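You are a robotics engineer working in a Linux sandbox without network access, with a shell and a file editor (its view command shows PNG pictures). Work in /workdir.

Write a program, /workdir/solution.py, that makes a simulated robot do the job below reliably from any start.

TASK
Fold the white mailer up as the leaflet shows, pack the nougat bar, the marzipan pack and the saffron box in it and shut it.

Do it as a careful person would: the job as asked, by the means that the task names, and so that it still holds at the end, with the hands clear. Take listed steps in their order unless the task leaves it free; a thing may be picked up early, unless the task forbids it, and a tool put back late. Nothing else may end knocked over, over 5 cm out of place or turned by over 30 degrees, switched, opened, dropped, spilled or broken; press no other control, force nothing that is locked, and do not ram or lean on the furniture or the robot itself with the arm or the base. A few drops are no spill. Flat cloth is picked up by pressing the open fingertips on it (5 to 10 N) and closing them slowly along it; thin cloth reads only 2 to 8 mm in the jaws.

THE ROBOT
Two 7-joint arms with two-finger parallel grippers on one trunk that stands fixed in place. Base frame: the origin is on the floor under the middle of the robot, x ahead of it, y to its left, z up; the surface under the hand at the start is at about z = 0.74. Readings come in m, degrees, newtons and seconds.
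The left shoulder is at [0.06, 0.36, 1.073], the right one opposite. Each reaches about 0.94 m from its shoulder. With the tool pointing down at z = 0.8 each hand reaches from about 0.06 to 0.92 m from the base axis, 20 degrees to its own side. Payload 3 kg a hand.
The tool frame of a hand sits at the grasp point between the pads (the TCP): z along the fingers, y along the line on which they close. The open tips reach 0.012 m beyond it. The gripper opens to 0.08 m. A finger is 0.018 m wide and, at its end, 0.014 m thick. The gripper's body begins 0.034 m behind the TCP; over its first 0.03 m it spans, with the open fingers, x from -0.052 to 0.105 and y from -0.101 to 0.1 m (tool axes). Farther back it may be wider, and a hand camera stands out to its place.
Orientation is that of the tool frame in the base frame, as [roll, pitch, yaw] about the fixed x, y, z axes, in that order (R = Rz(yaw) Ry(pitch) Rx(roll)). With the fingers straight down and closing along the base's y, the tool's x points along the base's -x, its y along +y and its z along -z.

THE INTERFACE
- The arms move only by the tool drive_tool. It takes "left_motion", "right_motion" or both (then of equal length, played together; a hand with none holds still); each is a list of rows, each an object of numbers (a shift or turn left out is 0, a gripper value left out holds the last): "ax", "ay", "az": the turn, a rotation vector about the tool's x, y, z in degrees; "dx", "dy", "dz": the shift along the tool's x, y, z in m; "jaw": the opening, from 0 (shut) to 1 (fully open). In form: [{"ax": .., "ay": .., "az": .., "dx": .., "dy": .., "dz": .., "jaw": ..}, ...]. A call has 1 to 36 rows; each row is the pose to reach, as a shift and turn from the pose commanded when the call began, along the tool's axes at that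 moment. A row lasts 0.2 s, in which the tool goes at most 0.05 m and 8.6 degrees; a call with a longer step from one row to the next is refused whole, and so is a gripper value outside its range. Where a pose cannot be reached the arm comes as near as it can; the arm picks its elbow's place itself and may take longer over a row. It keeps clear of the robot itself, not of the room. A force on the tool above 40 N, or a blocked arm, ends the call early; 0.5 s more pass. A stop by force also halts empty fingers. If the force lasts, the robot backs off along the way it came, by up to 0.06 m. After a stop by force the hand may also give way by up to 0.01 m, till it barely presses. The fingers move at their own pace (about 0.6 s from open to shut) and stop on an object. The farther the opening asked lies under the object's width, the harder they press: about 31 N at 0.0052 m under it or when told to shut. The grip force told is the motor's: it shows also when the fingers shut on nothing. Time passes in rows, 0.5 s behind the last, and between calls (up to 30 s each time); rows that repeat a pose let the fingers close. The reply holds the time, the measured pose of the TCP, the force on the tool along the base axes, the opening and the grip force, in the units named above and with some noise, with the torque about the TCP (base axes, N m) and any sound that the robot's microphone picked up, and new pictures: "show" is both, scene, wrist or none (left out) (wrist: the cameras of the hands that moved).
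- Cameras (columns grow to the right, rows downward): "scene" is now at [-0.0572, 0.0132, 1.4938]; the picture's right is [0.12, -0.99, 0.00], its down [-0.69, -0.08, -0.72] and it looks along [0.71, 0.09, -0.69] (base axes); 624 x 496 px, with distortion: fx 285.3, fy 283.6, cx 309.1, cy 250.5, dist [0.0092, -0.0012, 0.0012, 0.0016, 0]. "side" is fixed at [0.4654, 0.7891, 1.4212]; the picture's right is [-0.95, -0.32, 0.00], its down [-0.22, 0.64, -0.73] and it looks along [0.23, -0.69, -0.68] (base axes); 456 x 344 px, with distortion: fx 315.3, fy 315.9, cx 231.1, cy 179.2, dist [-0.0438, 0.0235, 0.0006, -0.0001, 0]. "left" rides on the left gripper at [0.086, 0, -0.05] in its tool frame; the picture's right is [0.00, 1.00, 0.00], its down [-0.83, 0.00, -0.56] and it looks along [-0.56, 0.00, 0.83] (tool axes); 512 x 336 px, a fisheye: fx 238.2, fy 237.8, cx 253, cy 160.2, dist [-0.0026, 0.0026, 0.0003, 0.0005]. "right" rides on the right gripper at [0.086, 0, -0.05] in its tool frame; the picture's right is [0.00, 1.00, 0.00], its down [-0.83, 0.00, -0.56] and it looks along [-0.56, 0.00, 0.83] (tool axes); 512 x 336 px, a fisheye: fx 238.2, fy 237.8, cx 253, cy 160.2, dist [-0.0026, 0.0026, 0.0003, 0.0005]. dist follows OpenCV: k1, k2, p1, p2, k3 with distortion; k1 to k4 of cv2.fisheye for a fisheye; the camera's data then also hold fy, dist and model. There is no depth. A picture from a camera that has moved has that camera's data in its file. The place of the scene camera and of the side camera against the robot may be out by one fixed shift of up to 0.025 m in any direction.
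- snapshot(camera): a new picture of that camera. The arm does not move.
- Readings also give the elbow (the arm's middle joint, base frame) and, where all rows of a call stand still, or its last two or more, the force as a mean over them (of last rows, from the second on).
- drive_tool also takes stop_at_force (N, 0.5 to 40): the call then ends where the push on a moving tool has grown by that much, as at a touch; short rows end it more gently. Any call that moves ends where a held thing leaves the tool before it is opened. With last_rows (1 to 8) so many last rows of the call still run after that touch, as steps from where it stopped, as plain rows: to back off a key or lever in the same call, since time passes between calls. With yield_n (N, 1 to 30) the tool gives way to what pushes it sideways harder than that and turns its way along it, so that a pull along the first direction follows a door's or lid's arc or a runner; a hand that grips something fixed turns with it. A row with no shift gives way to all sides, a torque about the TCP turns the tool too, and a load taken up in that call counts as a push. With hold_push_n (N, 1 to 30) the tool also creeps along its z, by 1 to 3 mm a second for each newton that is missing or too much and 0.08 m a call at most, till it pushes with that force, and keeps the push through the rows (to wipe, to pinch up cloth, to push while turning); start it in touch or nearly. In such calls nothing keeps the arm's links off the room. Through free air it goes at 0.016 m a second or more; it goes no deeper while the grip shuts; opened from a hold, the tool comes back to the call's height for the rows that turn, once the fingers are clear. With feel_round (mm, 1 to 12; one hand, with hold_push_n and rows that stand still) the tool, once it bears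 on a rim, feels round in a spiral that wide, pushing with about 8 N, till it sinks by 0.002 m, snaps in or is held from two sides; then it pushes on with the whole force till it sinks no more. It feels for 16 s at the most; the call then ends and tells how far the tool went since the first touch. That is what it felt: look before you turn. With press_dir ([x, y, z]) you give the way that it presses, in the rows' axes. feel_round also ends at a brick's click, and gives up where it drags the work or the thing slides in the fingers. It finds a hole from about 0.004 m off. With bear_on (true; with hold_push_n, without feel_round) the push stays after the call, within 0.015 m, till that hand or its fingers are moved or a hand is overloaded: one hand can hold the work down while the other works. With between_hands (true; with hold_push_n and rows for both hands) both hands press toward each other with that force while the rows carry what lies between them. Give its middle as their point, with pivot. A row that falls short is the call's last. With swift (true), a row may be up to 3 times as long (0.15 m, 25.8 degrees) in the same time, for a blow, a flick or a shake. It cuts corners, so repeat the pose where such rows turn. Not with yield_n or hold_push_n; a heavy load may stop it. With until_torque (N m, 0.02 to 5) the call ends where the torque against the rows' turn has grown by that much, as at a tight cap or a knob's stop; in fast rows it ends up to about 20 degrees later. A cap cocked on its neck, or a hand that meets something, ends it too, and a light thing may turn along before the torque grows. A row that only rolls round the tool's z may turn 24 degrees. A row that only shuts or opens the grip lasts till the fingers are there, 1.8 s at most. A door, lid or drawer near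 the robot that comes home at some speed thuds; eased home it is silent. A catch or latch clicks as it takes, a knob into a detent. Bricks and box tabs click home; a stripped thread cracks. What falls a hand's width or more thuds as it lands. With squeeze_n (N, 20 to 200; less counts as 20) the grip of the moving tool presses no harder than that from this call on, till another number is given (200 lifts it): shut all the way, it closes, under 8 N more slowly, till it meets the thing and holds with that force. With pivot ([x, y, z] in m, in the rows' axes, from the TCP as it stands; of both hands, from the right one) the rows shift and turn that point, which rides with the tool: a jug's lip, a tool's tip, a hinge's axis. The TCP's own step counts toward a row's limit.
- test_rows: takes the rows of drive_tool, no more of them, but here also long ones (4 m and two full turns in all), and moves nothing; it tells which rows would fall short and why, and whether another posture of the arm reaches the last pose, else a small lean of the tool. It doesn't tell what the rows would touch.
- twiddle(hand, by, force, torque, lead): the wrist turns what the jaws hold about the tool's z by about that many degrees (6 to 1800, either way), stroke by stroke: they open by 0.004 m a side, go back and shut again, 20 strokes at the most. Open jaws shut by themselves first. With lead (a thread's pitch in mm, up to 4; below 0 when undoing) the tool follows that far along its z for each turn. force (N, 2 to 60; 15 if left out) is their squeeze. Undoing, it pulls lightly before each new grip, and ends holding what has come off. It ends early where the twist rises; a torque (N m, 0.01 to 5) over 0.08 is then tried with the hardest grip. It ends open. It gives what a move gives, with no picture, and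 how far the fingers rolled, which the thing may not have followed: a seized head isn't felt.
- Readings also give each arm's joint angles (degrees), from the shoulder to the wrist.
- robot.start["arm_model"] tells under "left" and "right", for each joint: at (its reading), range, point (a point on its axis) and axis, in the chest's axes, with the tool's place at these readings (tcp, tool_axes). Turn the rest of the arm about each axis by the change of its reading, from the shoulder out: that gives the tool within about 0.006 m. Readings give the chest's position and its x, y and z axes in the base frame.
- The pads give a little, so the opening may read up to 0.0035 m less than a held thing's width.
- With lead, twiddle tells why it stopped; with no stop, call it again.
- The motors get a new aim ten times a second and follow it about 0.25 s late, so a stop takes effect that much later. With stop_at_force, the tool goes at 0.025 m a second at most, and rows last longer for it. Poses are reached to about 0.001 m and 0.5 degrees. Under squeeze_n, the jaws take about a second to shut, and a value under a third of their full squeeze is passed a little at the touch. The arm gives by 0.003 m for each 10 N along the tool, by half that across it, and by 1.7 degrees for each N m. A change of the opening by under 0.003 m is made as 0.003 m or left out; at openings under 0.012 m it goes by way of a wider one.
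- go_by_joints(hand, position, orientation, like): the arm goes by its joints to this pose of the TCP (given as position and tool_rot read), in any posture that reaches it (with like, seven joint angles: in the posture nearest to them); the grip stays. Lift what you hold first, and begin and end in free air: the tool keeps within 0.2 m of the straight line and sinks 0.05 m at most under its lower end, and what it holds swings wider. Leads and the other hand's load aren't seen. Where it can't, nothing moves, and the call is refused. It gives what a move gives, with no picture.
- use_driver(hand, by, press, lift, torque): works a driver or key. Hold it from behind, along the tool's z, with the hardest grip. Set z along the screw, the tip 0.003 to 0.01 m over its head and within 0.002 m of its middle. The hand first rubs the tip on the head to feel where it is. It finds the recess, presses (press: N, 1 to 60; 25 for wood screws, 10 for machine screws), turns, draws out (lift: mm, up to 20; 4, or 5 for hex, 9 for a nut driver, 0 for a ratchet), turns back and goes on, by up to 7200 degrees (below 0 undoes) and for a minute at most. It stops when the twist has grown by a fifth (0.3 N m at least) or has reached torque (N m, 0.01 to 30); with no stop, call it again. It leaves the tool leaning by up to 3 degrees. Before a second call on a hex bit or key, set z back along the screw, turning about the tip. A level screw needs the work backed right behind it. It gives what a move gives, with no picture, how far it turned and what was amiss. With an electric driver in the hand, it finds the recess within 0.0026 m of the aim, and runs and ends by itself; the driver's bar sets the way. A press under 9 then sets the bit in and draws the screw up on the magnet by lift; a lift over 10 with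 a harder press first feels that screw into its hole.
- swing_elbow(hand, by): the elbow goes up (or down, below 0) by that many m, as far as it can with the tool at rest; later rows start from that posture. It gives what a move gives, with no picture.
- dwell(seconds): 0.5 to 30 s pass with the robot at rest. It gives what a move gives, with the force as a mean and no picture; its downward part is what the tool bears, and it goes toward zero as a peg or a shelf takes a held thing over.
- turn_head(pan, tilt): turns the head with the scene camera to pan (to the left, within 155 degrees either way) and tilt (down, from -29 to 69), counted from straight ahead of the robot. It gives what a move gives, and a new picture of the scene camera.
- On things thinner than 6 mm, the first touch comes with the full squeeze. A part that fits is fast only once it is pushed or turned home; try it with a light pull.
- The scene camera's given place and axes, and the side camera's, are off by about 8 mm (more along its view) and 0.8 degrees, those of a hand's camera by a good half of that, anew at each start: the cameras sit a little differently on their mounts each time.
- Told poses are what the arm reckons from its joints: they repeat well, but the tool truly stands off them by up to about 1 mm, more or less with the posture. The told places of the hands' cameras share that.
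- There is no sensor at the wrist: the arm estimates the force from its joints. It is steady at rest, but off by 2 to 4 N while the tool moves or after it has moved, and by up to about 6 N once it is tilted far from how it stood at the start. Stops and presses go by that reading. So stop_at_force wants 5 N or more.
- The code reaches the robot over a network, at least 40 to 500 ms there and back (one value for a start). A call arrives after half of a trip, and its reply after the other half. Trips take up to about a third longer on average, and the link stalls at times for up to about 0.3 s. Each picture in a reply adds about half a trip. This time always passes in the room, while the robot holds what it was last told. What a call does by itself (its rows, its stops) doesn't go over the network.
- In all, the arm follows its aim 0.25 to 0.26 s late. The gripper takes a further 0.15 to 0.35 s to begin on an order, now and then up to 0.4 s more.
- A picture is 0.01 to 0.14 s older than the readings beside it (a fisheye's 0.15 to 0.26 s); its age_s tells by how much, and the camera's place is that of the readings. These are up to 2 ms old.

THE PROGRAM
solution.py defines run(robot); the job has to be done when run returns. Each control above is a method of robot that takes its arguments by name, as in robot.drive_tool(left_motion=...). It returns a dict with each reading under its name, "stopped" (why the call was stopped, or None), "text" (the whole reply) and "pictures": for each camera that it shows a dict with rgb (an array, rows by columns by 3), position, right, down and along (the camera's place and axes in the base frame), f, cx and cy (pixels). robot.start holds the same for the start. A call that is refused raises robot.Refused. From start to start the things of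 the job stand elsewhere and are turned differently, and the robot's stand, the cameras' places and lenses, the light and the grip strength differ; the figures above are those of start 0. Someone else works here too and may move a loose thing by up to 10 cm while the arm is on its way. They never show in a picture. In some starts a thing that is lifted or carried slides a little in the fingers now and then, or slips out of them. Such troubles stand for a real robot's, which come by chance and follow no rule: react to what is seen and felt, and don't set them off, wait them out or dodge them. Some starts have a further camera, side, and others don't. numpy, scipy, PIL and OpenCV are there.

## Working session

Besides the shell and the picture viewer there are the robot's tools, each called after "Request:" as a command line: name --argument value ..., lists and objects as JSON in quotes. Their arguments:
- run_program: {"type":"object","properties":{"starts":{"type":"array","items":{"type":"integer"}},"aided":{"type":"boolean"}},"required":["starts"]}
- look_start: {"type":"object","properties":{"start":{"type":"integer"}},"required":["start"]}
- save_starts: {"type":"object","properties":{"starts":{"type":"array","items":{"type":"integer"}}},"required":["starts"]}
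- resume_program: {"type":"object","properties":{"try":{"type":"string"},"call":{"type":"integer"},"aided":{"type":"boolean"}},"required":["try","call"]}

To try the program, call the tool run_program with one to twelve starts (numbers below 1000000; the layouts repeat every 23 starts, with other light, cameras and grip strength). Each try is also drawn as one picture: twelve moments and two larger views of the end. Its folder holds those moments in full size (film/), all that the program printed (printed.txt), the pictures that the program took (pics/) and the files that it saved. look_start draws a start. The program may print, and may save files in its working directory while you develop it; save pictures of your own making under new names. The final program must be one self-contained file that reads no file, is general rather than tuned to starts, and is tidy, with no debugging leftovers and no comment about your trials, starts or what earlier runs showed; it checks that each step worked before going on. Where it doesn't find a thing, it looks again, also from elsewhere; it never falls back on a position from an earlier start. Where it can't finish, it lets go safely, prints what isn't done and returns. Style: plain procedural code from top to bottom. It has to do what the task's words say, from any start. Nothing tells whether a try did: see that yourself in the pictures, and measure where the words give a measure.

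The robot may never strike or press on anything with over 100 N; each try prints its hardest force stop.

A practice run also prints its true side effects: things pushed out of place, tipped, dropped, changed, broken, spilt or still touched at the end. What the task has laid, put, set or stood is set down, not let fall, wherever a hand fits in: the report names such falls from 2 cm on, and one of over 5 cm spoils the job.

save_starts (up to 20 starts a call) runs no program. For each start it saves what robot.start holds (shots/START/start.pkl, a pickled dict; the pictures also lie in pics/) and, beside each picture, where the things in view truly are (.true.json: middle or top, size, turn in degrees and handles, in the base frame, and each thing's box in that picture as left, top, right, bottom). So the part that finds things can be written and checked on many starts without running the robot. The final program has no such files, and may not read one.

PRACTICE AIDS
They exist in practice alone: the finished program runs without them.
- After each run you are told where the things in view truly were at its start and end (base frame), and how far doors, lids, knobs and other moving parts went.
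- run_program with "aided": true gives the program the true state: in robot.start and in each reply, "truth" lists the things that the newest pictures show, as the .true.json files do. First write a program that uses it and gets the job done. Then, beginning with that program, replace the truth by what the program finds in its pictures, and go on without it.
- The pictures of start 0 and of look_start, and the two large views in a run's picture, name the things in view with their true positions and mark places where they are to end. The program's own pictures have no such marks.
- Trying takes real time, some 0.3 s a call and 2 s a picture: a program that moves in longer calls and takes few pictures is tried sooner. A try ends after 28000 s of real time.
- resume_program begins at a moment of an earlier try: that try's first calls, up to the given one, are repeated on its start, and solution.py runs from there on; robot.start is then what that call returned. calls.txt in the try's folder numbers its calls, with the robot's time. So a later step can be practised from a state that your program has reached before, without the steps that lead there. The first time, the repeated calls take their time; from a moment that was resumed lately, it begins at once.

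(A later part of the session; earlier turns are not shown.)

```bash
cd /workdir && cat steps.py
```

```text
# ---------------------------------------------------------------- surveying

def survey():
    """Find the flat blank from three sides with each hand, which also calibrates their cameras, and map the table."""
    for aside in (0, 90, -90):
        S.update(mounts={}, angles=dict(FLAT), to_bare=np.ones(GRID.shape[:2]))
        views = []
        for x, y, camera, lean in ((500, 0, 180, 0), (600, 40, 100, 15), (650, -20, 15, 0)):
            swing({'left': tool((x, aside + 360 + y, TABLE + 290), camera, lean, camera),
                   'right': tool((x, aside - 100 - y, TABLE + 290), -camera, lean, -camera)}, jaw={'left': 0, 'right': 0})
            views += [picture('left'), picture('right')]
        if find_flat_blank(views) > 1.1 and fit_mailer(views, calibrate=True) > 0.8:
            S['box'], S['angles'] = level(S['box'][:2, 3], heading(S['box'])), dict(FLAT)
            map_table(views + [picture(hand, S['robot'].start['pictures'][hand]) for hand in HANDS.values()])
            return
    raise Trouble('the flat mailer was not found')


def locate(*hands, ranges=None):
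    """Look at the box from where the hands are; failing that, with the first of them from above."""
    if look(*hands, ranges=ranges):
        return
    hand = hands[0]
    start = S[hand]
    for u, v in ((0, 0), (60, -60), (-60, -60)):
        swing({hand: tool(apply(S['box'], (u, v, 260)) + 70 * start[:3, 0] * (1, 1, 0), heading(start))}, 260)
        if look(hand, ranges=ranges):
            return swing({hand: start}, 260)
    raise Trouble('the mailer is not where it should be')


def take_hold(hand, hold):
    """Grasp a wall; hold is the hand's pose while the box stands level."""
    for _ in range(3):
        rocked = crease('floor', S['angles']['floor']) @ hold
        swing({hand: S['box'] @ rocked @ shift(0, 0, -60)}, 125, jaw={hand: 34})
        if not work({hand: rocked}, stop_at_force=12):
            grip(hand, 0, squeeze_n=200)
            if 1.2 < opening(hand) < 12:
                return
        let_go(hand, 100)
        locate(hand, ranges={'floor': (0, 27)})
    raise Trouble('a wall could not be grasped')


def slide(hand, goal):
    """Slide the box by the wall that the hand holds, round what stands in the way."""
    S['place'] = goal
    for _ in range(5):
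        hold, start = local(hand), S['box']
        if apart(start, goal) < 25:
            return
        angle = (heading(goal) - heading(start) + 120) % 360 - 120
        count = int(max(abs(angle) / 15, np.linalg.norm(goal[:2, 3] - start[:2, 3]) / 60)) + 1
        way = []
        for t in np.arange(1, count) / count:
            yaw = heading(start) + t * angle
            way.append(best_place((*(start[:2, 3] * (1 - t) + goal[:2, 3] * t), yaw), [yaw], [{hand: [hold]}],
                                  shape(S['angles']), [(0, 0)], reach=96))
        move({hand: [above(place, 2) @ hold for place in [start] + way + [goal]] + [goal @ hold]}, step=25, twist=6, watch=True)
        reached = S[hand] @ inv(hold)
        S['box'] = level(reached[:2, 3], heading(reached))
        if opening(hand) < 1.2:
            let_go(hand, 100)
            locate(hand, ranges={'floor': (0, 27), 'front': (40, 92)})
            take_hold(hand, crease('front', S['angles']['front'] - 90) @ hold)
            work({hand: hold}, step=5)
            S['angles'].update(floor=0, front=89)
    raise Trouble('the mailer could not be moved')


# ---------------------------------------------------------------- the front wall

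def pinch(u, skew=0, camera=0, v=-98.5):
    """A hand that pinches the front wall from its free edge, in flat coordinates."""
    return shift(u, v, CARD / 2) @ turn(Z, skew) @ tool((0, 0, 0), camera, 90, -90)


def front_hold(grasp, angle=90, roll=0, lift=0):
    """The hand on the raised front wall; the box may be rolled onto a side crease."""
    return shift(0, 0, lift) @ turn(Y, roll, (np.sign(roll) * 98.2, 0, 0)) @ crease('front', angle) @ grasp


def front_grasp():
    """Where the right hand has the upright front wall now."""
    return inv(front_hold(np.eye(4))) @ local('right')


def at_edge(side, u, v, z, lean=2.9, width=60, depth=0):
    """The pad of the outer finger is at the blank's front edge."""
    return tool((u, v, z), 90 - 90 * side, lean, -90, (0, side * width / 2, -depth))


def on_lid(u, lean, toward, v=170):
    """Shut fingers on the lid. A hand that leans far has its camera on top."""
    return tool((u, v, 3), toward + 180 * (lean > 20), lean, toward)


def plan_scoop(failed):
    """How far to draw the blank aside first, which hand takes its edge and where, and how the other leans on the lid."""
    ways = np.array([(x, y, 0) for x in range(-180, 181, 45) for y in range(-180, 181, 45)])
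    places = np.array([shift(way) @ S['box'] for way in ways])
    drawing = ways.any(1) * (8 + trouble_at(places, [], shape({}), [(0, 0)])) + np.linalg.norm(ways, axis=1) / 60
    options = []
    for side, u, lean, toward in product(HANDS, (-70, -40, 40, 70), (18, 35), (0, 25, 50, 90)):
        hand, other, holder = HANDS[side], HANDS[-side], on_lid(np.clip(u, -40, 40), lean, 90 + side * toward)
        way = [at_edge(side, u, -150, 0), at_edge(side, u, -135, 9.5, 30, 80), at_edge(side, u, -78, 104),
               at_edge(side, u, -51, 138, 38, 0, 20), front_hold(pinch(u, 0, 90 - 90 * side), 55)]
        gaps = arm_gaps(places, {hand: way, other: [holder]})
        uncrossed = side * (posture(other, places @ holder)[0] - posture(hand, places @ way[0])[0])[:, 1, 1]
        costs = (trouble_at(places, [{other: [holder]}, {hand: way}], np.zeros((1, 3)), [(u, -135), (u, 170)])
                 + lack(gaps, 190, 50) + lack(gaps, 116, 2.5) + lack(uncrossed, -40, 6) + drawing)
        distrust = sum(20 + 40 * np.allclose(holder[:3, 2], tried[:3, 2]) for tried_side, tried in failed if tried_side == side)
        options.append((costs.min() + distrust + (side < 0) + (abs(u) + lean) / 300, ways[costs.argmin()], side, u, holder))
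    return min(options, key=lambda option: option[0])[1:]


def blank_unmoved(*hands):
    """Look at the blank; False if it now lies elsewhere."""
    expected = S['box']
    if look(*hands):
        return np.linalg.norm(S['box'][:2, 3] - expected[:2, 3]) < 15
    survey()
    return False


def draw_blank(way):
    """Draw the flat blank along, with the shut fingertips on its floor; it lags behind them a little."""
    stroke = way * min(1.25, 110 / np.linalg.norm(way))
    start = tool(apply(S['box'], (0, 0, CARD)) - 0.15 * stroke, 180)
    side = min(HANDS, key=lambda side: strain(HANDS[side], np.array([start, shift(stroke) @ start])).sum())
    hand = HANDS[side]
    park(HANDS[-side])
    swing({hand: above(start, 170)}, jaw={hand: 0})
    if blank_unmoved(hand):
        move({hand: above(start, 37)})
        move({hand: above(start, 6)}, step=10)
        with suppress(Trouble):
            move({hand: [S[hand]] * 8 + [shift(stroke) @ S[hand]]}, step=6, hold_push_n=7)
        S['box'] = shift(0.8 * (S[hand] - start)[:3, 3] * (1, 1, 0)) @ S['box']
        lift_off(hand, 170)
        blank_unmoved(hand)
        park(hand)


def scoop(side, u, holder):
    """With the lid held down, lift the front edge by the pad, then go under it and pinch it."""
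    def edge(*values):
        return at_edge(side, u, *values)

    def arc(angle, push=7.5):
        radius = 180 - push - 2 * (angle / 37) ** 2
        return edge(56.5 - radius * cos(angle), radius * sin(angle))

    hand, other = HANDS[side], HANDS[-side]
    swing({other: S['box'] @ above(holder, 170), hand: S['box'] @ edge(-133, 130)}, jaw={other: 0, hand: 60})
    if not blank_unmoved(hand, other):
        return False
    if arm_gaps(S['box'][None], {hand: [arc(38)], other: [holder]})[0] < 230:
        elbow_out(other)
    work({hand: edge(-133, 10), other: above(holder, 37)})
    work({hand: [edge(-133, -0.3), edge(-121.5, -0.3)], other: above(holder, 9)}, step=3.5)
    bear_on(other, 16)
    work({hand: [edge(-121.5, -2.5), edge(-116, -2.5)]}, step=1.5)
    S['angles'].update(floor=6, back=6)  # once lifted, the floor stays a little off the table
    work({hand: [arc(angle) for angle in np.r_[np.arange(-0.3, 10, 0.7), np.arange(11, 39, 1.3)]]})
    work({hand: [arc(38, -12), edge(-150, 90)]})
    work({hand: edge(-135, 40, 30, 80)}, jaw={hand: 80})
    work({hand: edge(-135, 9.5, 30, 80)}, step=10)
    work({hand: edge(-106, 9.5, 30, 80)}, stop_at_force=6)
    work({hand: edge(-51, 138, 38, 0, 20)}, step=8)
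    grip(hand, 0, squeeze_n=40)
    lift_off(other, 110)
    park(other)
    travel(other, S[other])
    if not holds_card(hand):
        lift_off(hand, 60)
    return holds_card(hand)


def untangle():
    """Park both hands with their elbows up, whichever of them can go first."""
    for hand in 2 * list(HANDS.values()):
        with suppress(Stuck):
            grip(hand, max(opening(hand), 30))
            park(hand)
            travel(hand, S[hand])


def take_blank():
    """Pick up the front wall, and by it bring the blank to where there is room."""
    failed = []
    for _ in range(10):
        way, side, u, holder = plan_scoop(failed)
        try:
            if way.any():
                draw_blank(way)
            elif scoop(side, u, holder):
                break
        except Stuck:
            failed.append((side, holder))
            untangle()
    else:
        raise Trouble('the front wall could not be picked up')
    hand, grasp = HANDS[side], pinch(u, 0, 90 - 90 * side)
    work({hand: [front_hold(grasp, 60, lift=15)] + [front_hold(grasp, angle, lift=-1) for angle in range(60, 91, 5)]}, step=6)
    S['angles'].update(floor=3, front=86, back=10)
    slide(hand, first_place())
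    let_go(hand, 90)


def on_front(v, z):
    """The lower edge of the outer finger's pad."""
    return tool((40, v, z), 0, contact=(0, 17, 0))


def fold_front():
    """Press the front wall far over, so that it springs back to upright, and pinch it near its right end."""
    S['angles'].update(floor=8, front=50, back=9)
    over_front = tool((60, -90, 130), 0)
    swing({'left': S['box'] @ above(LID_HOLD, 150), 'right': S['box'] @ over_front}, jaw={'left': 0, 'right': 46})
    locate('right', 'left', ranges={'front': (35, 70)})
    work({'left': above(LID_HOLD, 37)})
    work({'left': above(LID_HOLD, 9)}, step=10)
    bear_on('left', 24)
    way = [on_front(v, z) for v, z in ((-72, 60), (-39, 56), (-12, 55))]
    for height in (22, 19, 16, 14):
        edge = apply(panel_frames(np.eye(4), S['angles'])['front'], (0, -123.5, 0))[1]
        work({'right': [on_front(edge - 15, 100), on_front(edge - 15, 62)]}, step=15)
        work({'right': way}, jaw={'right': 34}, step=8)
        if work({'right': [on_front(-3, height)] * 3}, step=2, stop_at_force=35):
            bear_on('left', 24)
        deepest = measured('right')
        work({'right': way[::-1] + [on_front(-72, 95)]}, step=8)
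        work({'right': over_front})
        S['angles'].update({'floor': 5, 'front': 86, 'back': 5, ('front ear', -1): -15, ('front ear', 1): -15})
        locate('right')
        _, v, z = apply(inv(S['box']) @ deepest, (0, 17, 0))
        if np.degrees(np.arctan2(z - CARD / 2, -56.5 - v)) > 151.3:
            break
    else:
        raise Trouble('the front wall does not fold')
    S['angles'].update(floor=5, front=89)
    take_hold('right', front_hold(CORNER[1], 89))
    lift_off('left', 110)
    work({'right': front_hold(CORNER[1], lift=-1)}, step=5)
    S['angles'].update(floor=0, front=89, back=4)


LID_HOLD = on_lid(30, 18, 90, 195)
CORNER = {1: pinch(68, 15), -1: pinch(-62, -22, 180, -100)}


# ---------------------------------------------------------------- the back wall

def under_wing(out, z):
    return tool((-105 - 0.707 * out, 191.5 + 0.707 * out, z), -135, 30, 135, (0, 40, 0))


def left_wing_hold(pitch, back, lid):
    return (turn(X, pitch, (0, -56.5, 1.5)) @ crease('back', back) @ crease('lid', lid) @ shift(-105, 193, 1.5)
            @ tool((0, 0, 0), -135, 90, 135))


BACK_FOLD = [(22, 18, 3), (0, 60, -10), (0, 105, -55), (0, 135, -88), (0, 70, -43)]
OPEN_BACK = {'front': 90, 'back': 52, 'lid': -38}


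def first_place():
    scenes = [{'right': [on_front(-3, 22)], 'left': [LID_HOLD]},
              {'right': [front_hold(CORNER[1])], 'left': [under_wing(55, 11)] + [left_wing_hold(*stage) for stage in BACK_FOLD]}]
    return best_place((570, 80, -20), range(-60, 41, 10), scenes, shape({'front': 90}), [(0, -40), (40, 0), (20, 170)])


def fold_back():
    """Pinch the lid's left wing and fold the back wall over with it."""
    if apart(S['box'], S['place']) > 50:
        park('left')
        slide('right', S['place'])
    for _ in range(3):
        swing({'left': S['box'] @ under_wing(55, 110)}, jaw={'left': 80})
        look('left', 'right')
        grasp = front_grasp()
        work({'left': under_wing(55, 25), 'right': front_hold(grasp, 85, roll=10)})
        work({'left': [under_wing(55, 11), under_wing(22, 11)]}, step=6)
        work({'right': front_hold(grasp, 85)}, twist=4)
        work({'left': left_wing_hold(*BACK_FOLD[0])}, step=10, twist=4)
        grip('left', 0, squeeze_n=40)
        if holds_card('left'):
            work({'left': [left_wing_hold(*stage) for stage in route(BACK_FOLD, 5)]}, step=15, twist=5)
        folded = holds_card('left')
        let_go('left', 130)
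        work({'right': front_hold(grasp)})
        if folded:
            return S['angles'].update(OPEN_BACK)
    raise Trouble('the back wall could not be folded by the wing')


# ---------------------------------------------------------------- the left side

def left_pad(out, v, z, camera, lean=0):
    """The inner face of the open outer finger; camera is 0 outward and 90 toward the front."""
    return tool((-out, v, z), 180 + camera, lean, 180, (0, 40, 0))


def left_tips(out, v, z=34, lean=0, camera=0):
    return tool((-out, v, z), 180 + camera, lean, 90)


LEFT_BACK_EAR = [left_pad(*point) for point in (
    (175, 108, 29, 45, 18), (136, 104, 29, 45, 18), (134, 68, 30, 45, 15), (124, 42, 32, 55, 8), (108, 28, 32, 75, 3),
    (92, 26, 32, 90), (70, 33, 32, 90))]
LEFT_FRONT_EAR = [left_tips(*point) for point in (
    (128, -106, 34, 12), (135, -80, 34, 8), (133, -45, 34, 4), (112, -28), (88, -22), (68, -26))]


def second_place():
    scenes = [{'right': [front_hold(CORNER[1])], 'left': LEFT_BACK_EAR[::2] + LEFT_FRONT_EAR[::2]}]
    return best_place((620, 90, -75), range(-105, -44, 10), scenes, shape(OPEN_BACK), [(-110, -30), (-110, 30), (20, 0)])


def ears_in(hand, side):
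    ears = [('front ear', side), ('back ear', side)]
    S['angles'].update(dict.fromkeys(ears, 80))
    locate(hand, ranges=dict.fromkeys(ears, (-24, 90)))
    return min(S['angles'][ear] for ear in ears) > 40


def fold_left_ears():
    slide('right', second_place())
    for _ in range(3):
        swing({'left': S['box'] @ left_pad(185, 108, 150, 45, 18)}, 150, jaw={'left': 80})
        look('left', 'right')
        work({'left': left_pad(175, 108, 45, 45, 18)})
        work({'left': LEFT_BACK_EAR}, step=8, twist=6)
        work({'left': [left_pad(120, 20, 32, 90), left_pad(125, 10, 90, 90)]}, step=12)
        grip('left', 0)
        work({'left': [left_tips(135, -50, 100, 6, 50), left_tips(128, -106, 90, 12)]})
        work({'left': LEFT_FRONT_EAR}, step=8)
        work({'left': [left_tips(70, -18), left_tips(70, -15, 90)]}, step=10)
        work({'left': left_tips(130, 0, 170)})
        if ears_in('left', -1):
            return park('left')
    raise Trouble('the left ears do not stay in')


def prebend_left():
    """Roll the box onto its left wall, which then stays far enough up for a finger to go under it."""
    slide('right', third_place())
    look('left', 'right')
    grasp = front_grasp()
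    work({'right': [front_hold(grasp, roll=-angle) for angle in route([0, 60, 3], 5)]})
    work({'right': front_hold(grasp)}, stop_at_force=15)
    S['angles']['outer', -1] = 20


FLAP_GRASP = shift(45, 268, 1.5) @ tool((0, 0, 0), 170, 90, 80)
FLAP_FOLD = [(89, -14, 3), (89, -50, 10), (89, -105, 58), (89, -112, 108), (89, -55, 55)]


def flap_hold(back, lid, flap=0, grasp=FLAP_GRASP):
    return crease('back', back) @ crease('lid', lid) @ crease('flap', flap) @ grasp


def under_flap(out, below, angles):
    place = apply(panel_frames(np.eye(4), angles)['flap'], (45 + 0.17 * out, 268 + out, 0))
    return tool(place - below * Z, 170, 30, 80, (0, 40, 0))


def under_side(side, angle, lean=20, extra=0):
    return tool((side * (98.2 + 138 * cos(angle) + extra), -5, 1.5 + 138 * sin(angle)), 270, lean, 90 - 90 * side,
                (0, side * 14, -18))


def astride_side(side, z, lean=0, out=95):
    return tool((side * out, -5, z), 270, lean, 90 - 90 * side)


def third_place():
    scenes = [{'right': [front_hold(CORNER[1]), under_side(-1, 17, extra=25), under_side(-1, 55)],
               'left': [under_flap(65, 20, OPEN_BACK), flap_hold(72, -27)]},
              {'right': [astride_side(-1, 25)], 'left': [flap_hold(*stage) for stage in FLAP_FOLD]},
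              {'right': [front_hold(CORNER[1], roll=-angle) for angle in (30, 60)]}]
    return best_place((565, 30, -15), range(-35, 46, 10), scenes, shape(OPEN_BACK), [(-118, 0), (60, 0)])


def take_flap():
    """Pinch the flap, so that the lid steers the back wall. The right hand keeps the box in its place."""
    box = S['box']
    for _ in range(3):
        swing({'left': box @ under_flap(65, -90, OPEN_BACK)}, 220, jaw={'left': 80})
        look('left', 'right', ranges={'lid': (-55, -20)})
        S['box'] = box
        work({'left': [under_flap(65, 20, S['angles']), under_flap(3, 20, S['angles'])]}, step=15)
        work({'left': flap_hold(72, -27)}, step=10, twist=4)
        grip('left', 0, squeeze_n=200)
        if holds_card('left'):
            return S['angles'].update(back=72, lid=-27)
        let_go('left', 70)
    raise Trouble('the flap could not be grasped')


def raise_side(hand, side, start):
    work({hand: [under_side(side, angle) for angle in np.linspace(start, 55, 8)]
          + [under_side(side, angle, 15) for angle in np.linspace(60, 90, 6)]}, step=10)


def roll_in(hand, side):
    """Sweep the inner wall over the ears with the inner finger, and squeeze and press it until its tabs click."""
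    def over(out, z, lean=15):
        return tool((side * out, -5, z), 270, lean, 90 - 90 * side, (0, side * 36, 0))

    S['clicks'] = 0
    work({hand: over(107, 118)}, jaw={hand: 58})
    work({hand: [over(95 + 50 * cos(angle), 71 + 50 * sin(angle)) for angle in range(105, 181, 15)]}, step=10)
    work({hand: [over(54, 50, 8), over(56, 29, 0)]}, step=8)
    work({hand: astride_side(side, 29, out=92)}, jaw={hand: 30}, step=2, squeeze_n=200)
    for width, depth in ((10.5, 14), (10.5, 10), (8.5, 8), (10.5, 5), (8.5, 5), (9.5, 5), (8.5, 5)):
        work({hand: [astride_side(side, 29)] * 3}, jaw={hand: width})
        if opening(hand) > 11.8:
            work({hand: [astride_side(side, 30, 7), astride_side(side, 29)]}, twist=2)
        if opening(hand) < 11.8:
            work({hand: astride_side(side, depth)}, step=1.2, stop_at_force=34)
            if S['clicks']:
                S['angles'].update({(name, side): 90 for name in ('front ear', 'back ear', 'outer', 'top', 'inner')})
                work({hand: astride_side(side, 28)}, jaw={hand: 25})
                work({hand: astride_side(side, 24)}, step=1.5)
                return grip(hand, 0)
        work({hand: astride_side(side, 29)}, jaw={hand: 24})
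    raise Trouble('the tabs of the %s wall did not click in' % HANDS[side])


def leave_side(hand):
    """Let go of a side wall, pressing its tabs fully home on the way."""
    grip(hand, 24)
    bear_on(hand, 22)
    back_off(hand, 110)


def close_left_side():
    """The left hand holds the back wall upright by the flap while the right one rolls the side in."""
    prebend_left()
    take_flap()
    let_go('right', 50)
    swing({'right': S['box'] @ above(under_side(-1, 17, extra=25), 80)}, jaw={'right': 0})
    overhangs = least('to_edge', S['box'][None], [(-195, -5, 0)])[0] < 0
    start = -4 if overhangs else 14
    grasp = inv(flap_hold(72, -27, 0, np.eye(4))) @ local('left')
    work({'right': [under_side(-1, start, extra=25), under_side(-1, start)]}, step=10)
    raise_side('right', -1, start)
    work({'left': [flap_hold(*stage, 0, grasp) for stage in legs((72, -27), (92, -12), 3)]}, step=10)
    roll_in('right', -1)
    S['box'] = S['box'] @ shift(0, -8)  # the hand at the flap pushes the box ahead a little
    S['angles'].update(front=90, back=90, lid=-13)
    look('right', 'left')
    fold_flap()


def fold_flap():
    grasp = inv(flap_hold(*FLAP_FOLD[0], np.eye(4))) @ local('left')
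    work({'left': [flap_hold(*stage, grasp) for stage in route(FLAP_FOLD, 5)]}, step=15, twist=5)
    if not holds_card('left'):
        raise Trouble('the flap slipped from the fingers')
    let_go('left', 70)
    S['angles'].update(lid=-55, flap=52)
    look('left', ranges={'lid': (-80, -20)})
    park('left')


# ---------------------------------------------------------------- the right side

def right_tips(u, v, z=42, lean=10, forward=0):
    return shift(u, v, z) @ turn(X, forward) @ tool((0, 0, 0), 270, lean, 0)


RIGHT_BACK_EAR = [right_tips(*point) for point in (
    (195, 76, 44, 20, 12), (137, 74, 44, 20, 12), (136, 45, 42, 15, 8), (124, 26, 42, 10, 3), (102, 16), (80, 18), (68, 32), (68, 43))]
RIGHT_FRONT_EAR = [right_tips(*point) for point in (
    (135, -95), (140, -60), (134, -40), (122, -25), (102, -16), (80, -18), (68, -32), (68, -43))]


def fourth_place():
    scenes = [{'right': [astride_side(-1, 24), front_hold(CORNER[-1], roll=-10)]},
              {'right': [front_hold(CORNER[-1])],
               'left': RIGHT_BACK_EAR[::3] + RIGHT_FRONT_EAR[::3] + [under_side(1, 21, extra=25), under_side(1, 55), astride_side(1, 24)]}]
    return best_place((580, 150, 100), range(70, 141, 10), scenes, shape(S['angles']), [(-98, 0), (95, 0)])


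def fold_right_ears():
    slide('right', fourth_place())
    leave_side('right')
    locate('right', ranges={'lid': (-80, -20)})
    take_hold('right', front_hold(CORNER[-1], 88))
    slide('right', S['place'])
    travel('left', S['box'] @ right_tips(200, 0, 200, 20), like=(-95, 65, 90, 135, -55, 60, -135))
    grip('left', 0)
    look('left')
    for _ in range(3):
        work({'left': [right_tips(200, 76, 130, 20, 12), RIGHT_BACK_EAR[0]]})
        work({'left': RIGHT_BACK_EAR}, step=8)
        work({'left': [right_tips(68, 15), right_tips(68, 0, 85), right_tips(135, -95, 85)]}, step=15)
        work({'left': RIGHT_FRONT_EAR}, step=8)
        work({'left': [right_tips(68, -15), right_tips(68, -10, 100), right_tips(170, -10, 150)]}, step=15)
        if ears_in('left', 1):
            return
    raise Trouble('the right ears do not stay in')


def close_right_side():
    grasp = front_grasp()
    work({'left': above(under_side(1, 21, extra=25), 80)})
    work({'right': front_hold(grasp, roll=-10)}, twist=3)
    work({'left': [under_side(1, 21, extra=25), under_side(1, 21)]}, step=10)
    work({'right': front_hold(grasp)}, twist=3)
    raise_side('left', 1, 21)
    roll_in('left', 1)
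    let_go('right', 60)
    move({'right': shift(0, -150, 60) @ S['right']})
    park('right')
```

View /workdir/runs/125_start95/film.png

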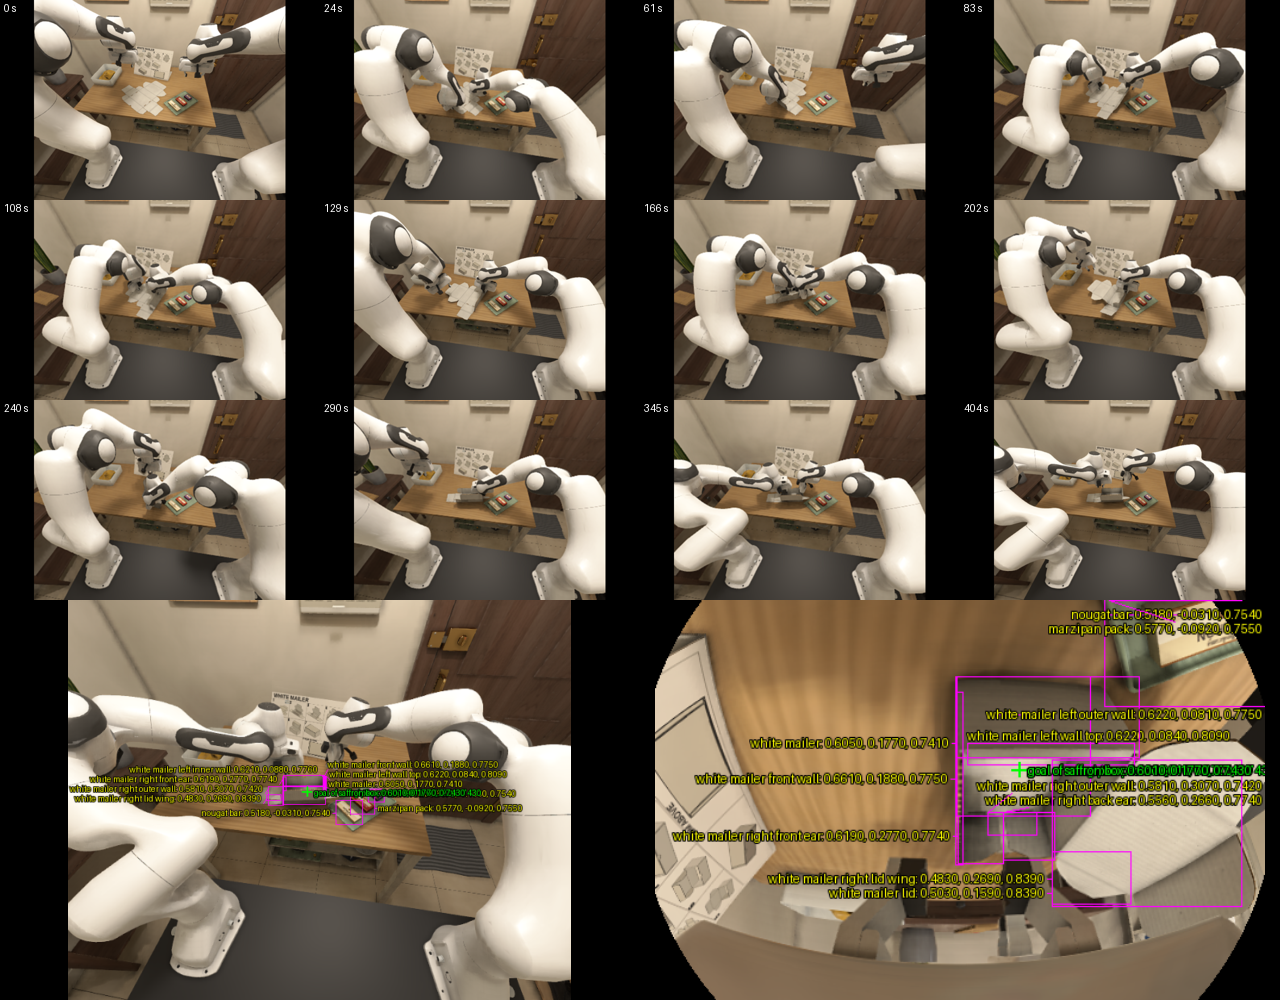

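```bash
cd /workdir && ls runs/125_start95 runs/125_start95/pics runs/125_start95/film && cat mv lq mk && awk '$1>=150' runs/125_start95/moves.txt | cut -c1-200 | head -40
```

```text
runs/125_start95:
calls.txt
film
film.png
log.txt
look_01_survey.pkl
look_02_blank_unmoved.pkl
look_03_fold_front.pkl
look_04_fold_front.pkl
look_05_fold_front.pkl
look_06_fold_back.pkl
look_07_fold_left_ears.pkl
look_08_ears_in.pkl
look_09_prebend_left.pkl
look_10_take_flap.pkl
look_11_close_left_side.pkl
look_12_fold_flap.pkl
look_13_fold_right_ears.pkl
look_14_fold_right_ears.pkl
look_15_ears_in.pkl
moves.txt
pics
printed.txt
solution.py

runs/125_start95/film:
00_0s.png
01_24s.png
02_61s.png
03_83s.png
04_108s.png
05_129s.png
06_166s.png
07_202s.png
08_240s.png
09_290s.png
10_345s.png
11_404s.png

runs/125_start95/pics:
000_left.json
000_left.png
000_right.json
000_right.png
000_scene.json
000_scene.png
000_side.json
000_side.png
002_left.json
002_left.png
003_right.json
003_right.png
006_left.json
006_left.png
007_right.json
007_right.png
009_left.json
009_left.png
010_right.json
010_right.png
013_left.json
013_left.png
014_right.json
014_right.png
015_scene.json
015_scene.png
045_right.json
045_right.png
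046_left.json
046_left.png
047_scene.json
047_scene.png
060_right.json
060_right.png
061_scene.json
061_scene.png
068_right.json
068_right.png
069_scene.json
069_scene.png
078_left.json
078_left.png
079_right.json
079_right.png
080_scene.json
080_scene.png
096_left.json
096_left.png
097_right.json
097_right.png
098_scene.json
098_scene.png
109_left.json
109_left.png
110_scene.json
110_scene.png
113_left.json
113_left.png
114_right.json
114_right.png
115_scene.json
115_scene.png
120_left.json
120_left.png
121_right.json
121_right.png
122_scene.json
122_scene.png
152_right.json
152_right.png
153_left.json
153_left.png
154_scene.json
154_scene.png
159_left.json
159_left.png
160_scene.json
160_scene.png
168_right.json
168_right.png
169_scene.json
169_scene.png
175_left.json
175_left.png
176_scene.json
176_scene.png
183_left.json
183_left.png
184_scene.json
184_scene.png
222_scene.json
222_scene.png
223_left.json
223_left.png
224_right.json
224_right.png
#!/bin/bash
# mv RUN N : last N moves, terse
tail -${2:-8} runs/$1*/moves.txt | sed -E 's/\[ *-?[0-9]+( +-?[0-9]+){6}\]//g; s/ +/ /g' | cut -c1-${3:-230}
#!/bin/bash
# terse log: hides good looks
for r in "$@"; do for d in /workdir/runs/$r*; do echo "== ${d##*/}"; python3 - "$d/log.txt" <<'P'
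import sys,re
for l in open(sys.argv[1]):
    m=re.search(r' ok (\d+)/(\d+) was \[ *(-?\d+) +(-?\d+)\] (-?\d+) err \[ *(-?[\d.]+) +(-?[\d.]+) *\] (-?[\d.]+)',l)
    if m:
        g=list(map(float,m.groups())); off=[abs(int(x)) for x in re.findall(r'\(([+-]\d+)\)',l)]
        if g[0]>0.6*g[1] and max(abs(g[2]),abs(g[3]))<(20 if 'fold_front' in l else 9) and max(abs(g[5]),abs(g[6]))<4.5 and abs(g[7])<2 and max(off+[0])<(30 if 'ears_in' in l else 10): continue
    m=re.search(r'good .*array\(\[ *(-?[\d.]+) *, *(-?[\d.]+) *\]\), (-?\d+)',l)
    if m and max(abs(float(x)) for x in m.groups())<5: continue
    print(l.rstrip()[:210])
P
done; done
#!/usr/bin/env python3
# mk "play args" [RUN step]
import sys,glob,pickle,ast,zlib
a=sys.argv[1:]; s=''.join(open('/workdir/'+f).read() for f in('lib.py','see.py','plan.py','steps.py','close.py','job.py','dev.py'))
from hooks import hooked
s=hooked(s); args=a[0] if a else ''
if len(a)>2:
    f=glob.glob('/workdir/runs/%s*/mark_%s.pkl'%(a[1],a[2]))[0]; b=open(f,'rb').read()
    s+='\nSAVED=%r\n'%zlib.compress(b); print(f.split('/')[3],'call',pickle.loads(b)['D']['calls']); args='%r,'%a[2]+args
s+='def run(robot): play(robot,%s)\n'%args if args else 'def run(robot): play(robot)\n'
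ast.parse(s); open('/workdir/solution.py','w').write(s)
150 fold_right_ears/run l[195  76  44] F[1 0 0] w0 r[-67 -58  44] F[-1  0  0] w3 [ -89   71   71  137  -65   55 -136] [ 21  61  20  70   6  44 -74] 
151 fold_right_ears/run l[67 42 43] F[-2 -3  1] w0 r[-67 -57  44] F[0 2 1] w3 [ -64   66   69  131  -80   50 -111] [ 21  61  20  70   6  44 -74] 
152 fold_right_ears/run l[134 -95  86] F[-1  0  0] w0 r[-67 -58  45] F[-2  0  1] w3 [ -63   69   72  110  -68   59 -132] [ 21  61  20  70   6  44 -74] 
153 fold_right_ears/run l[ 67 -43  43] F[-1  3 -1] w0 r[-67 -58  45] F[-1 -1  0] w3 [ -57   71   68  116  -75   54 -120] [ 21  61  20  70   6  44 -74] 
154 fold_right_ears/run l[170 -10 150] F[0 0 0] w0 r[-67 -58  45] F[-1  2  1] w3 [ -81   63   84  129  -65   61 -130] [ 21  61  20  70   6  44 -74] 
157 close_right_side/run l[258  -5 109] F[0 0 1] w0 r[-67 -58  45] F[-1  1  1] w3 [ -94   71   79  130  -65   57 -145] [ 21  61  20  70   6  44 -74] 
158 close_right_side/run l[259  -5 109] F[0 0 1] w0 r[-75 -58  50] F[0 2 2] w4 [ -94   71   79  130  -65   57 -145] [ 13  62  27  75  12  40 -83] 
159 close_right_side/run l[233  -5  29] F[0 0 0] w0 r[-75 -58  50] F[-1  2  2] w3 [ -87   75   69  128  -74   50 -141] [ 13  62  28  75  12  40 -83] 
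160 close_right_side/run l[233  -5  29] F[0 0 0] w0 r[-67 -59  49] F[-4  1  8] w3 [ -87   75   69  128  -74   50 -141] [ 21  61  20  70   6  44 -75] 
161 raise_side/close_right_side l[106  -5 119] F[ 0  0 -1] w0 r[-68 -59  49] F[-4  2  8] w3 [ -74   68   79  128  -70   56 -124] [ 21  61  20  70   6  44 -74] 
162 roll_in/roll_in l[141  -5 109] F[0 1 0] w58 r[-68 -59  49] F[-3  2  7] w3 [ -78   68   78  129  -70   55 -127] [ 21  61  20  71   6  44 -74] 
163 roll_in/roll_in l[80 -6 63] F[0 0 2] w58 r[-68 -59  49] F[-3  1  8] w3 [ -67   71   72  125  -76   51 -120] [ 21  61  20  70   6  44 -74] 
164 roll_in/roll_in l[92 -5 30] F[ 0  0 -1] w58 r[-68 -59  49] F[-4  2  8] w3 [ -58   66   67  122  -80   59 -113] [ 21  61  20  70   6  44 -74] 
165 roll_in/roll_in l[91 -5 30] F[ 0  0 -1] w30 r[-68 -59  49] F[-3  1  8] w3 [ -58   66   67  122  -80   59 -113] [ 21  61  20  70   6  44 -74] 
166 roll_in/roll_in l[94 -5 30] F[ 0  0 -1] w11 r[-68 -59  49] F[-3  1  7] w3 [ -58   66   67  122  -80   59 -114] [ 21  61  20  70   6  44 -74] 
167 roll_in/roll_in l[94 -5 15] F[0 1 0] w11 r[-68 -59  49] F[-3  1  7] w3 [ -57   67   65  121  -81   58 -113] [ 21  61  20  70   6  44 -74] 
168 roll_in/roll_in l[94 -5 30] F[ 0  1 -2] w24 r[-68 -59  49] F[-3  1  8] w3 [ -58   66   67  122  -79   59 -114] [ 21  61  20  70   6  44 -74] 
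169 roll_in/roll_in l[94 -5 30] F[ 0  1 -2] w11 r[-68 -59  49] F[-3  1  7] w3 [ -58   66   67  122  -79   59 -114] [ 21  61  20  70   6  44 -74] 
170 roll_in/roll_in l[94 -5 13] F[0 1 4] w11 r[-68 -59  49] F[-4  2  8] w3 [ -57   67   65  121  -80   57 -113] [ 21  61  20  70   6  44 -74] 
171 roll_in/roll_in l[94 -5 30] F[-1  0 -1] w24 r[-67 -59  49] F[-3  1  7] w3 [ -58   66   67  122  -79   59 -114] [ 21  61  20  70   6  44 -74] 
172 roll_in/roll_in l[94 -5 30] F[-1  0  0] w10 r[-67 -59  49] F[-3  1  7] w3 [ -58   66   67  122  -79   59 -114] [ 21  61  20  70   6  44 -74] 
173 roll_in/roll_in l[93 -5 12] F[0 2 7] w10 r[-67 -59  49] F[-3  1  7] w3 [ -57   67   65  121  -81   57 -113] [ 21  61  20  71   6  44 -74] 
174 roll_in/roll_in l[94 -5 30] F[ 0  1 -1] w24 r[-67 -59  49] F[-3  1  7] w3 [ -58   66   67  122  -79   59 -114] [ 21  61  20  70   6  44 -74] 
175 roll_in/roll_in l[95 -5 30] F[ 0  1 -1] w10 r[-67 -59  49] F[-3  1  7] w3 [ -58   66   67  122  -79   59 -114] [ 21  61  20  70   6  44 -74] 
176 roll_in/roll_in l[93 -6 12] F[-1  5 12] w10 r[-67 -58  49] F[-3  3  7] w3 [ -57   67   65  121  -81   57 -113] [ 21  61  20  71   6  43 -74] 
177 roll_in/roll_in l[94 -5 29] F[-1  1 -1] w24 r[-67 -59  49] F[-1  1  7] w3 [ -58   66   67  122  -80   58 -114] [ 21  61  20  70   6  44 -74] 
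178 roll_in/roll_in l[94 -5 29] F[-1  0 -1] w9 r[-67 -59  49] F[-2  1  7] w3 [ -58   66   67  122  -80   58 -114] [ 21  61  20  70   6  44 -74] 
179 roll_in/roll_in l[93 -5 11] F[ 0  4 14] w9 r[-67 -58  49] F[-3  2  7] w3 [ -57   67   65  121  -82   56 -112] [ 21  61  20  70   6  44 -74] 
180 roll_in/roll_in l[94 -5 29] F[-1  0  0] w24 r[-67 -59  49] F[-3  2  7] w3 [ -58   65   67  122  -78   58 -114] [ 21  61  20  70   6  44 -74] 
181 roll_in/roll_in l[94 -5 29] F[-1  0  0] w10 r[-67 -59  49] F[-2  1  7] w3 [ -58   65   67  122  -78   58 -114] [ 21  61  20  70   6  44 -74] 
182 roll_in/roll_in l[93 -5 12] F[ 0  3 13] w10 r[-67 -58  49] F[-3  3  7] w3 [ -57   67   65  121  -81   57 -112] [ 21  61  20  70   6  44 -74] 
183 roll_in/roll_in l[94 -5 30] F[-1  1 -2] w24 r[-67 -59  49] F[-2  1  7] w3 [ -58   65   67  122  -79   58 -114] [ 21  61  20  70   6  44 -74] 
184 roll_in/roll_in l[94 -5 30] F[-1  1 -2] w8 r[-67 -59  49] F[-2  1  7] w3 [ -58   65   67  122  -79   58 -114] [ 21  61  20  70   6  44 -74] 
185 roll_in/roll_in l[93 -6 12] F[-1  5 12] w8 r[-67 -59  49] F[-2  3  7] w3 [ -57   67   65  121  -82   57 -112] [ 21  61  20  70   6  44 -74] 
186 roll_in/roll_in l[94 -5 30] F[-1  1 -1] w24 r[-67 -59  49] F[-2  1  7] w3 [ -58   65   67  122  -78   58 -114] [ 21  61  20  70   6  44 -74] 
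187 grip/let_go_safely l[94 -5 30] F[-1  1 -1] w30 r[-67 -59  49] F[-2  1  7] w3 [ -58   65   67  122  -78   58 -114] [ 21  61  20  70   6  44 -74] 
188 back_off/let_go_safely l[ 95  -5 130] F[0 1 0] w30 r[-67 -59  49] F[-2  1  6] w3 [ -65   60   80  124  -69   65 -118] [ 21  61  20  70   6  44 -74] 
189 grip/let_go_safely l[ 95  -5 129] F[-1  1  0] w30 r[-67 -59  49] F[-2  1  1] w30 [ -65   60   80  124  -68   65 -118] [ 21  61  20  70   6  44 -74] 
190 back_off/let_go_safely l[ 95  -5 129] F[-1  1  0] w30 r[-104  -60  136] F[-2  1  1] w30 [ -65   60   80  124  -68   65 -118] [ 16  50  22  77   7  50 -75] 
```

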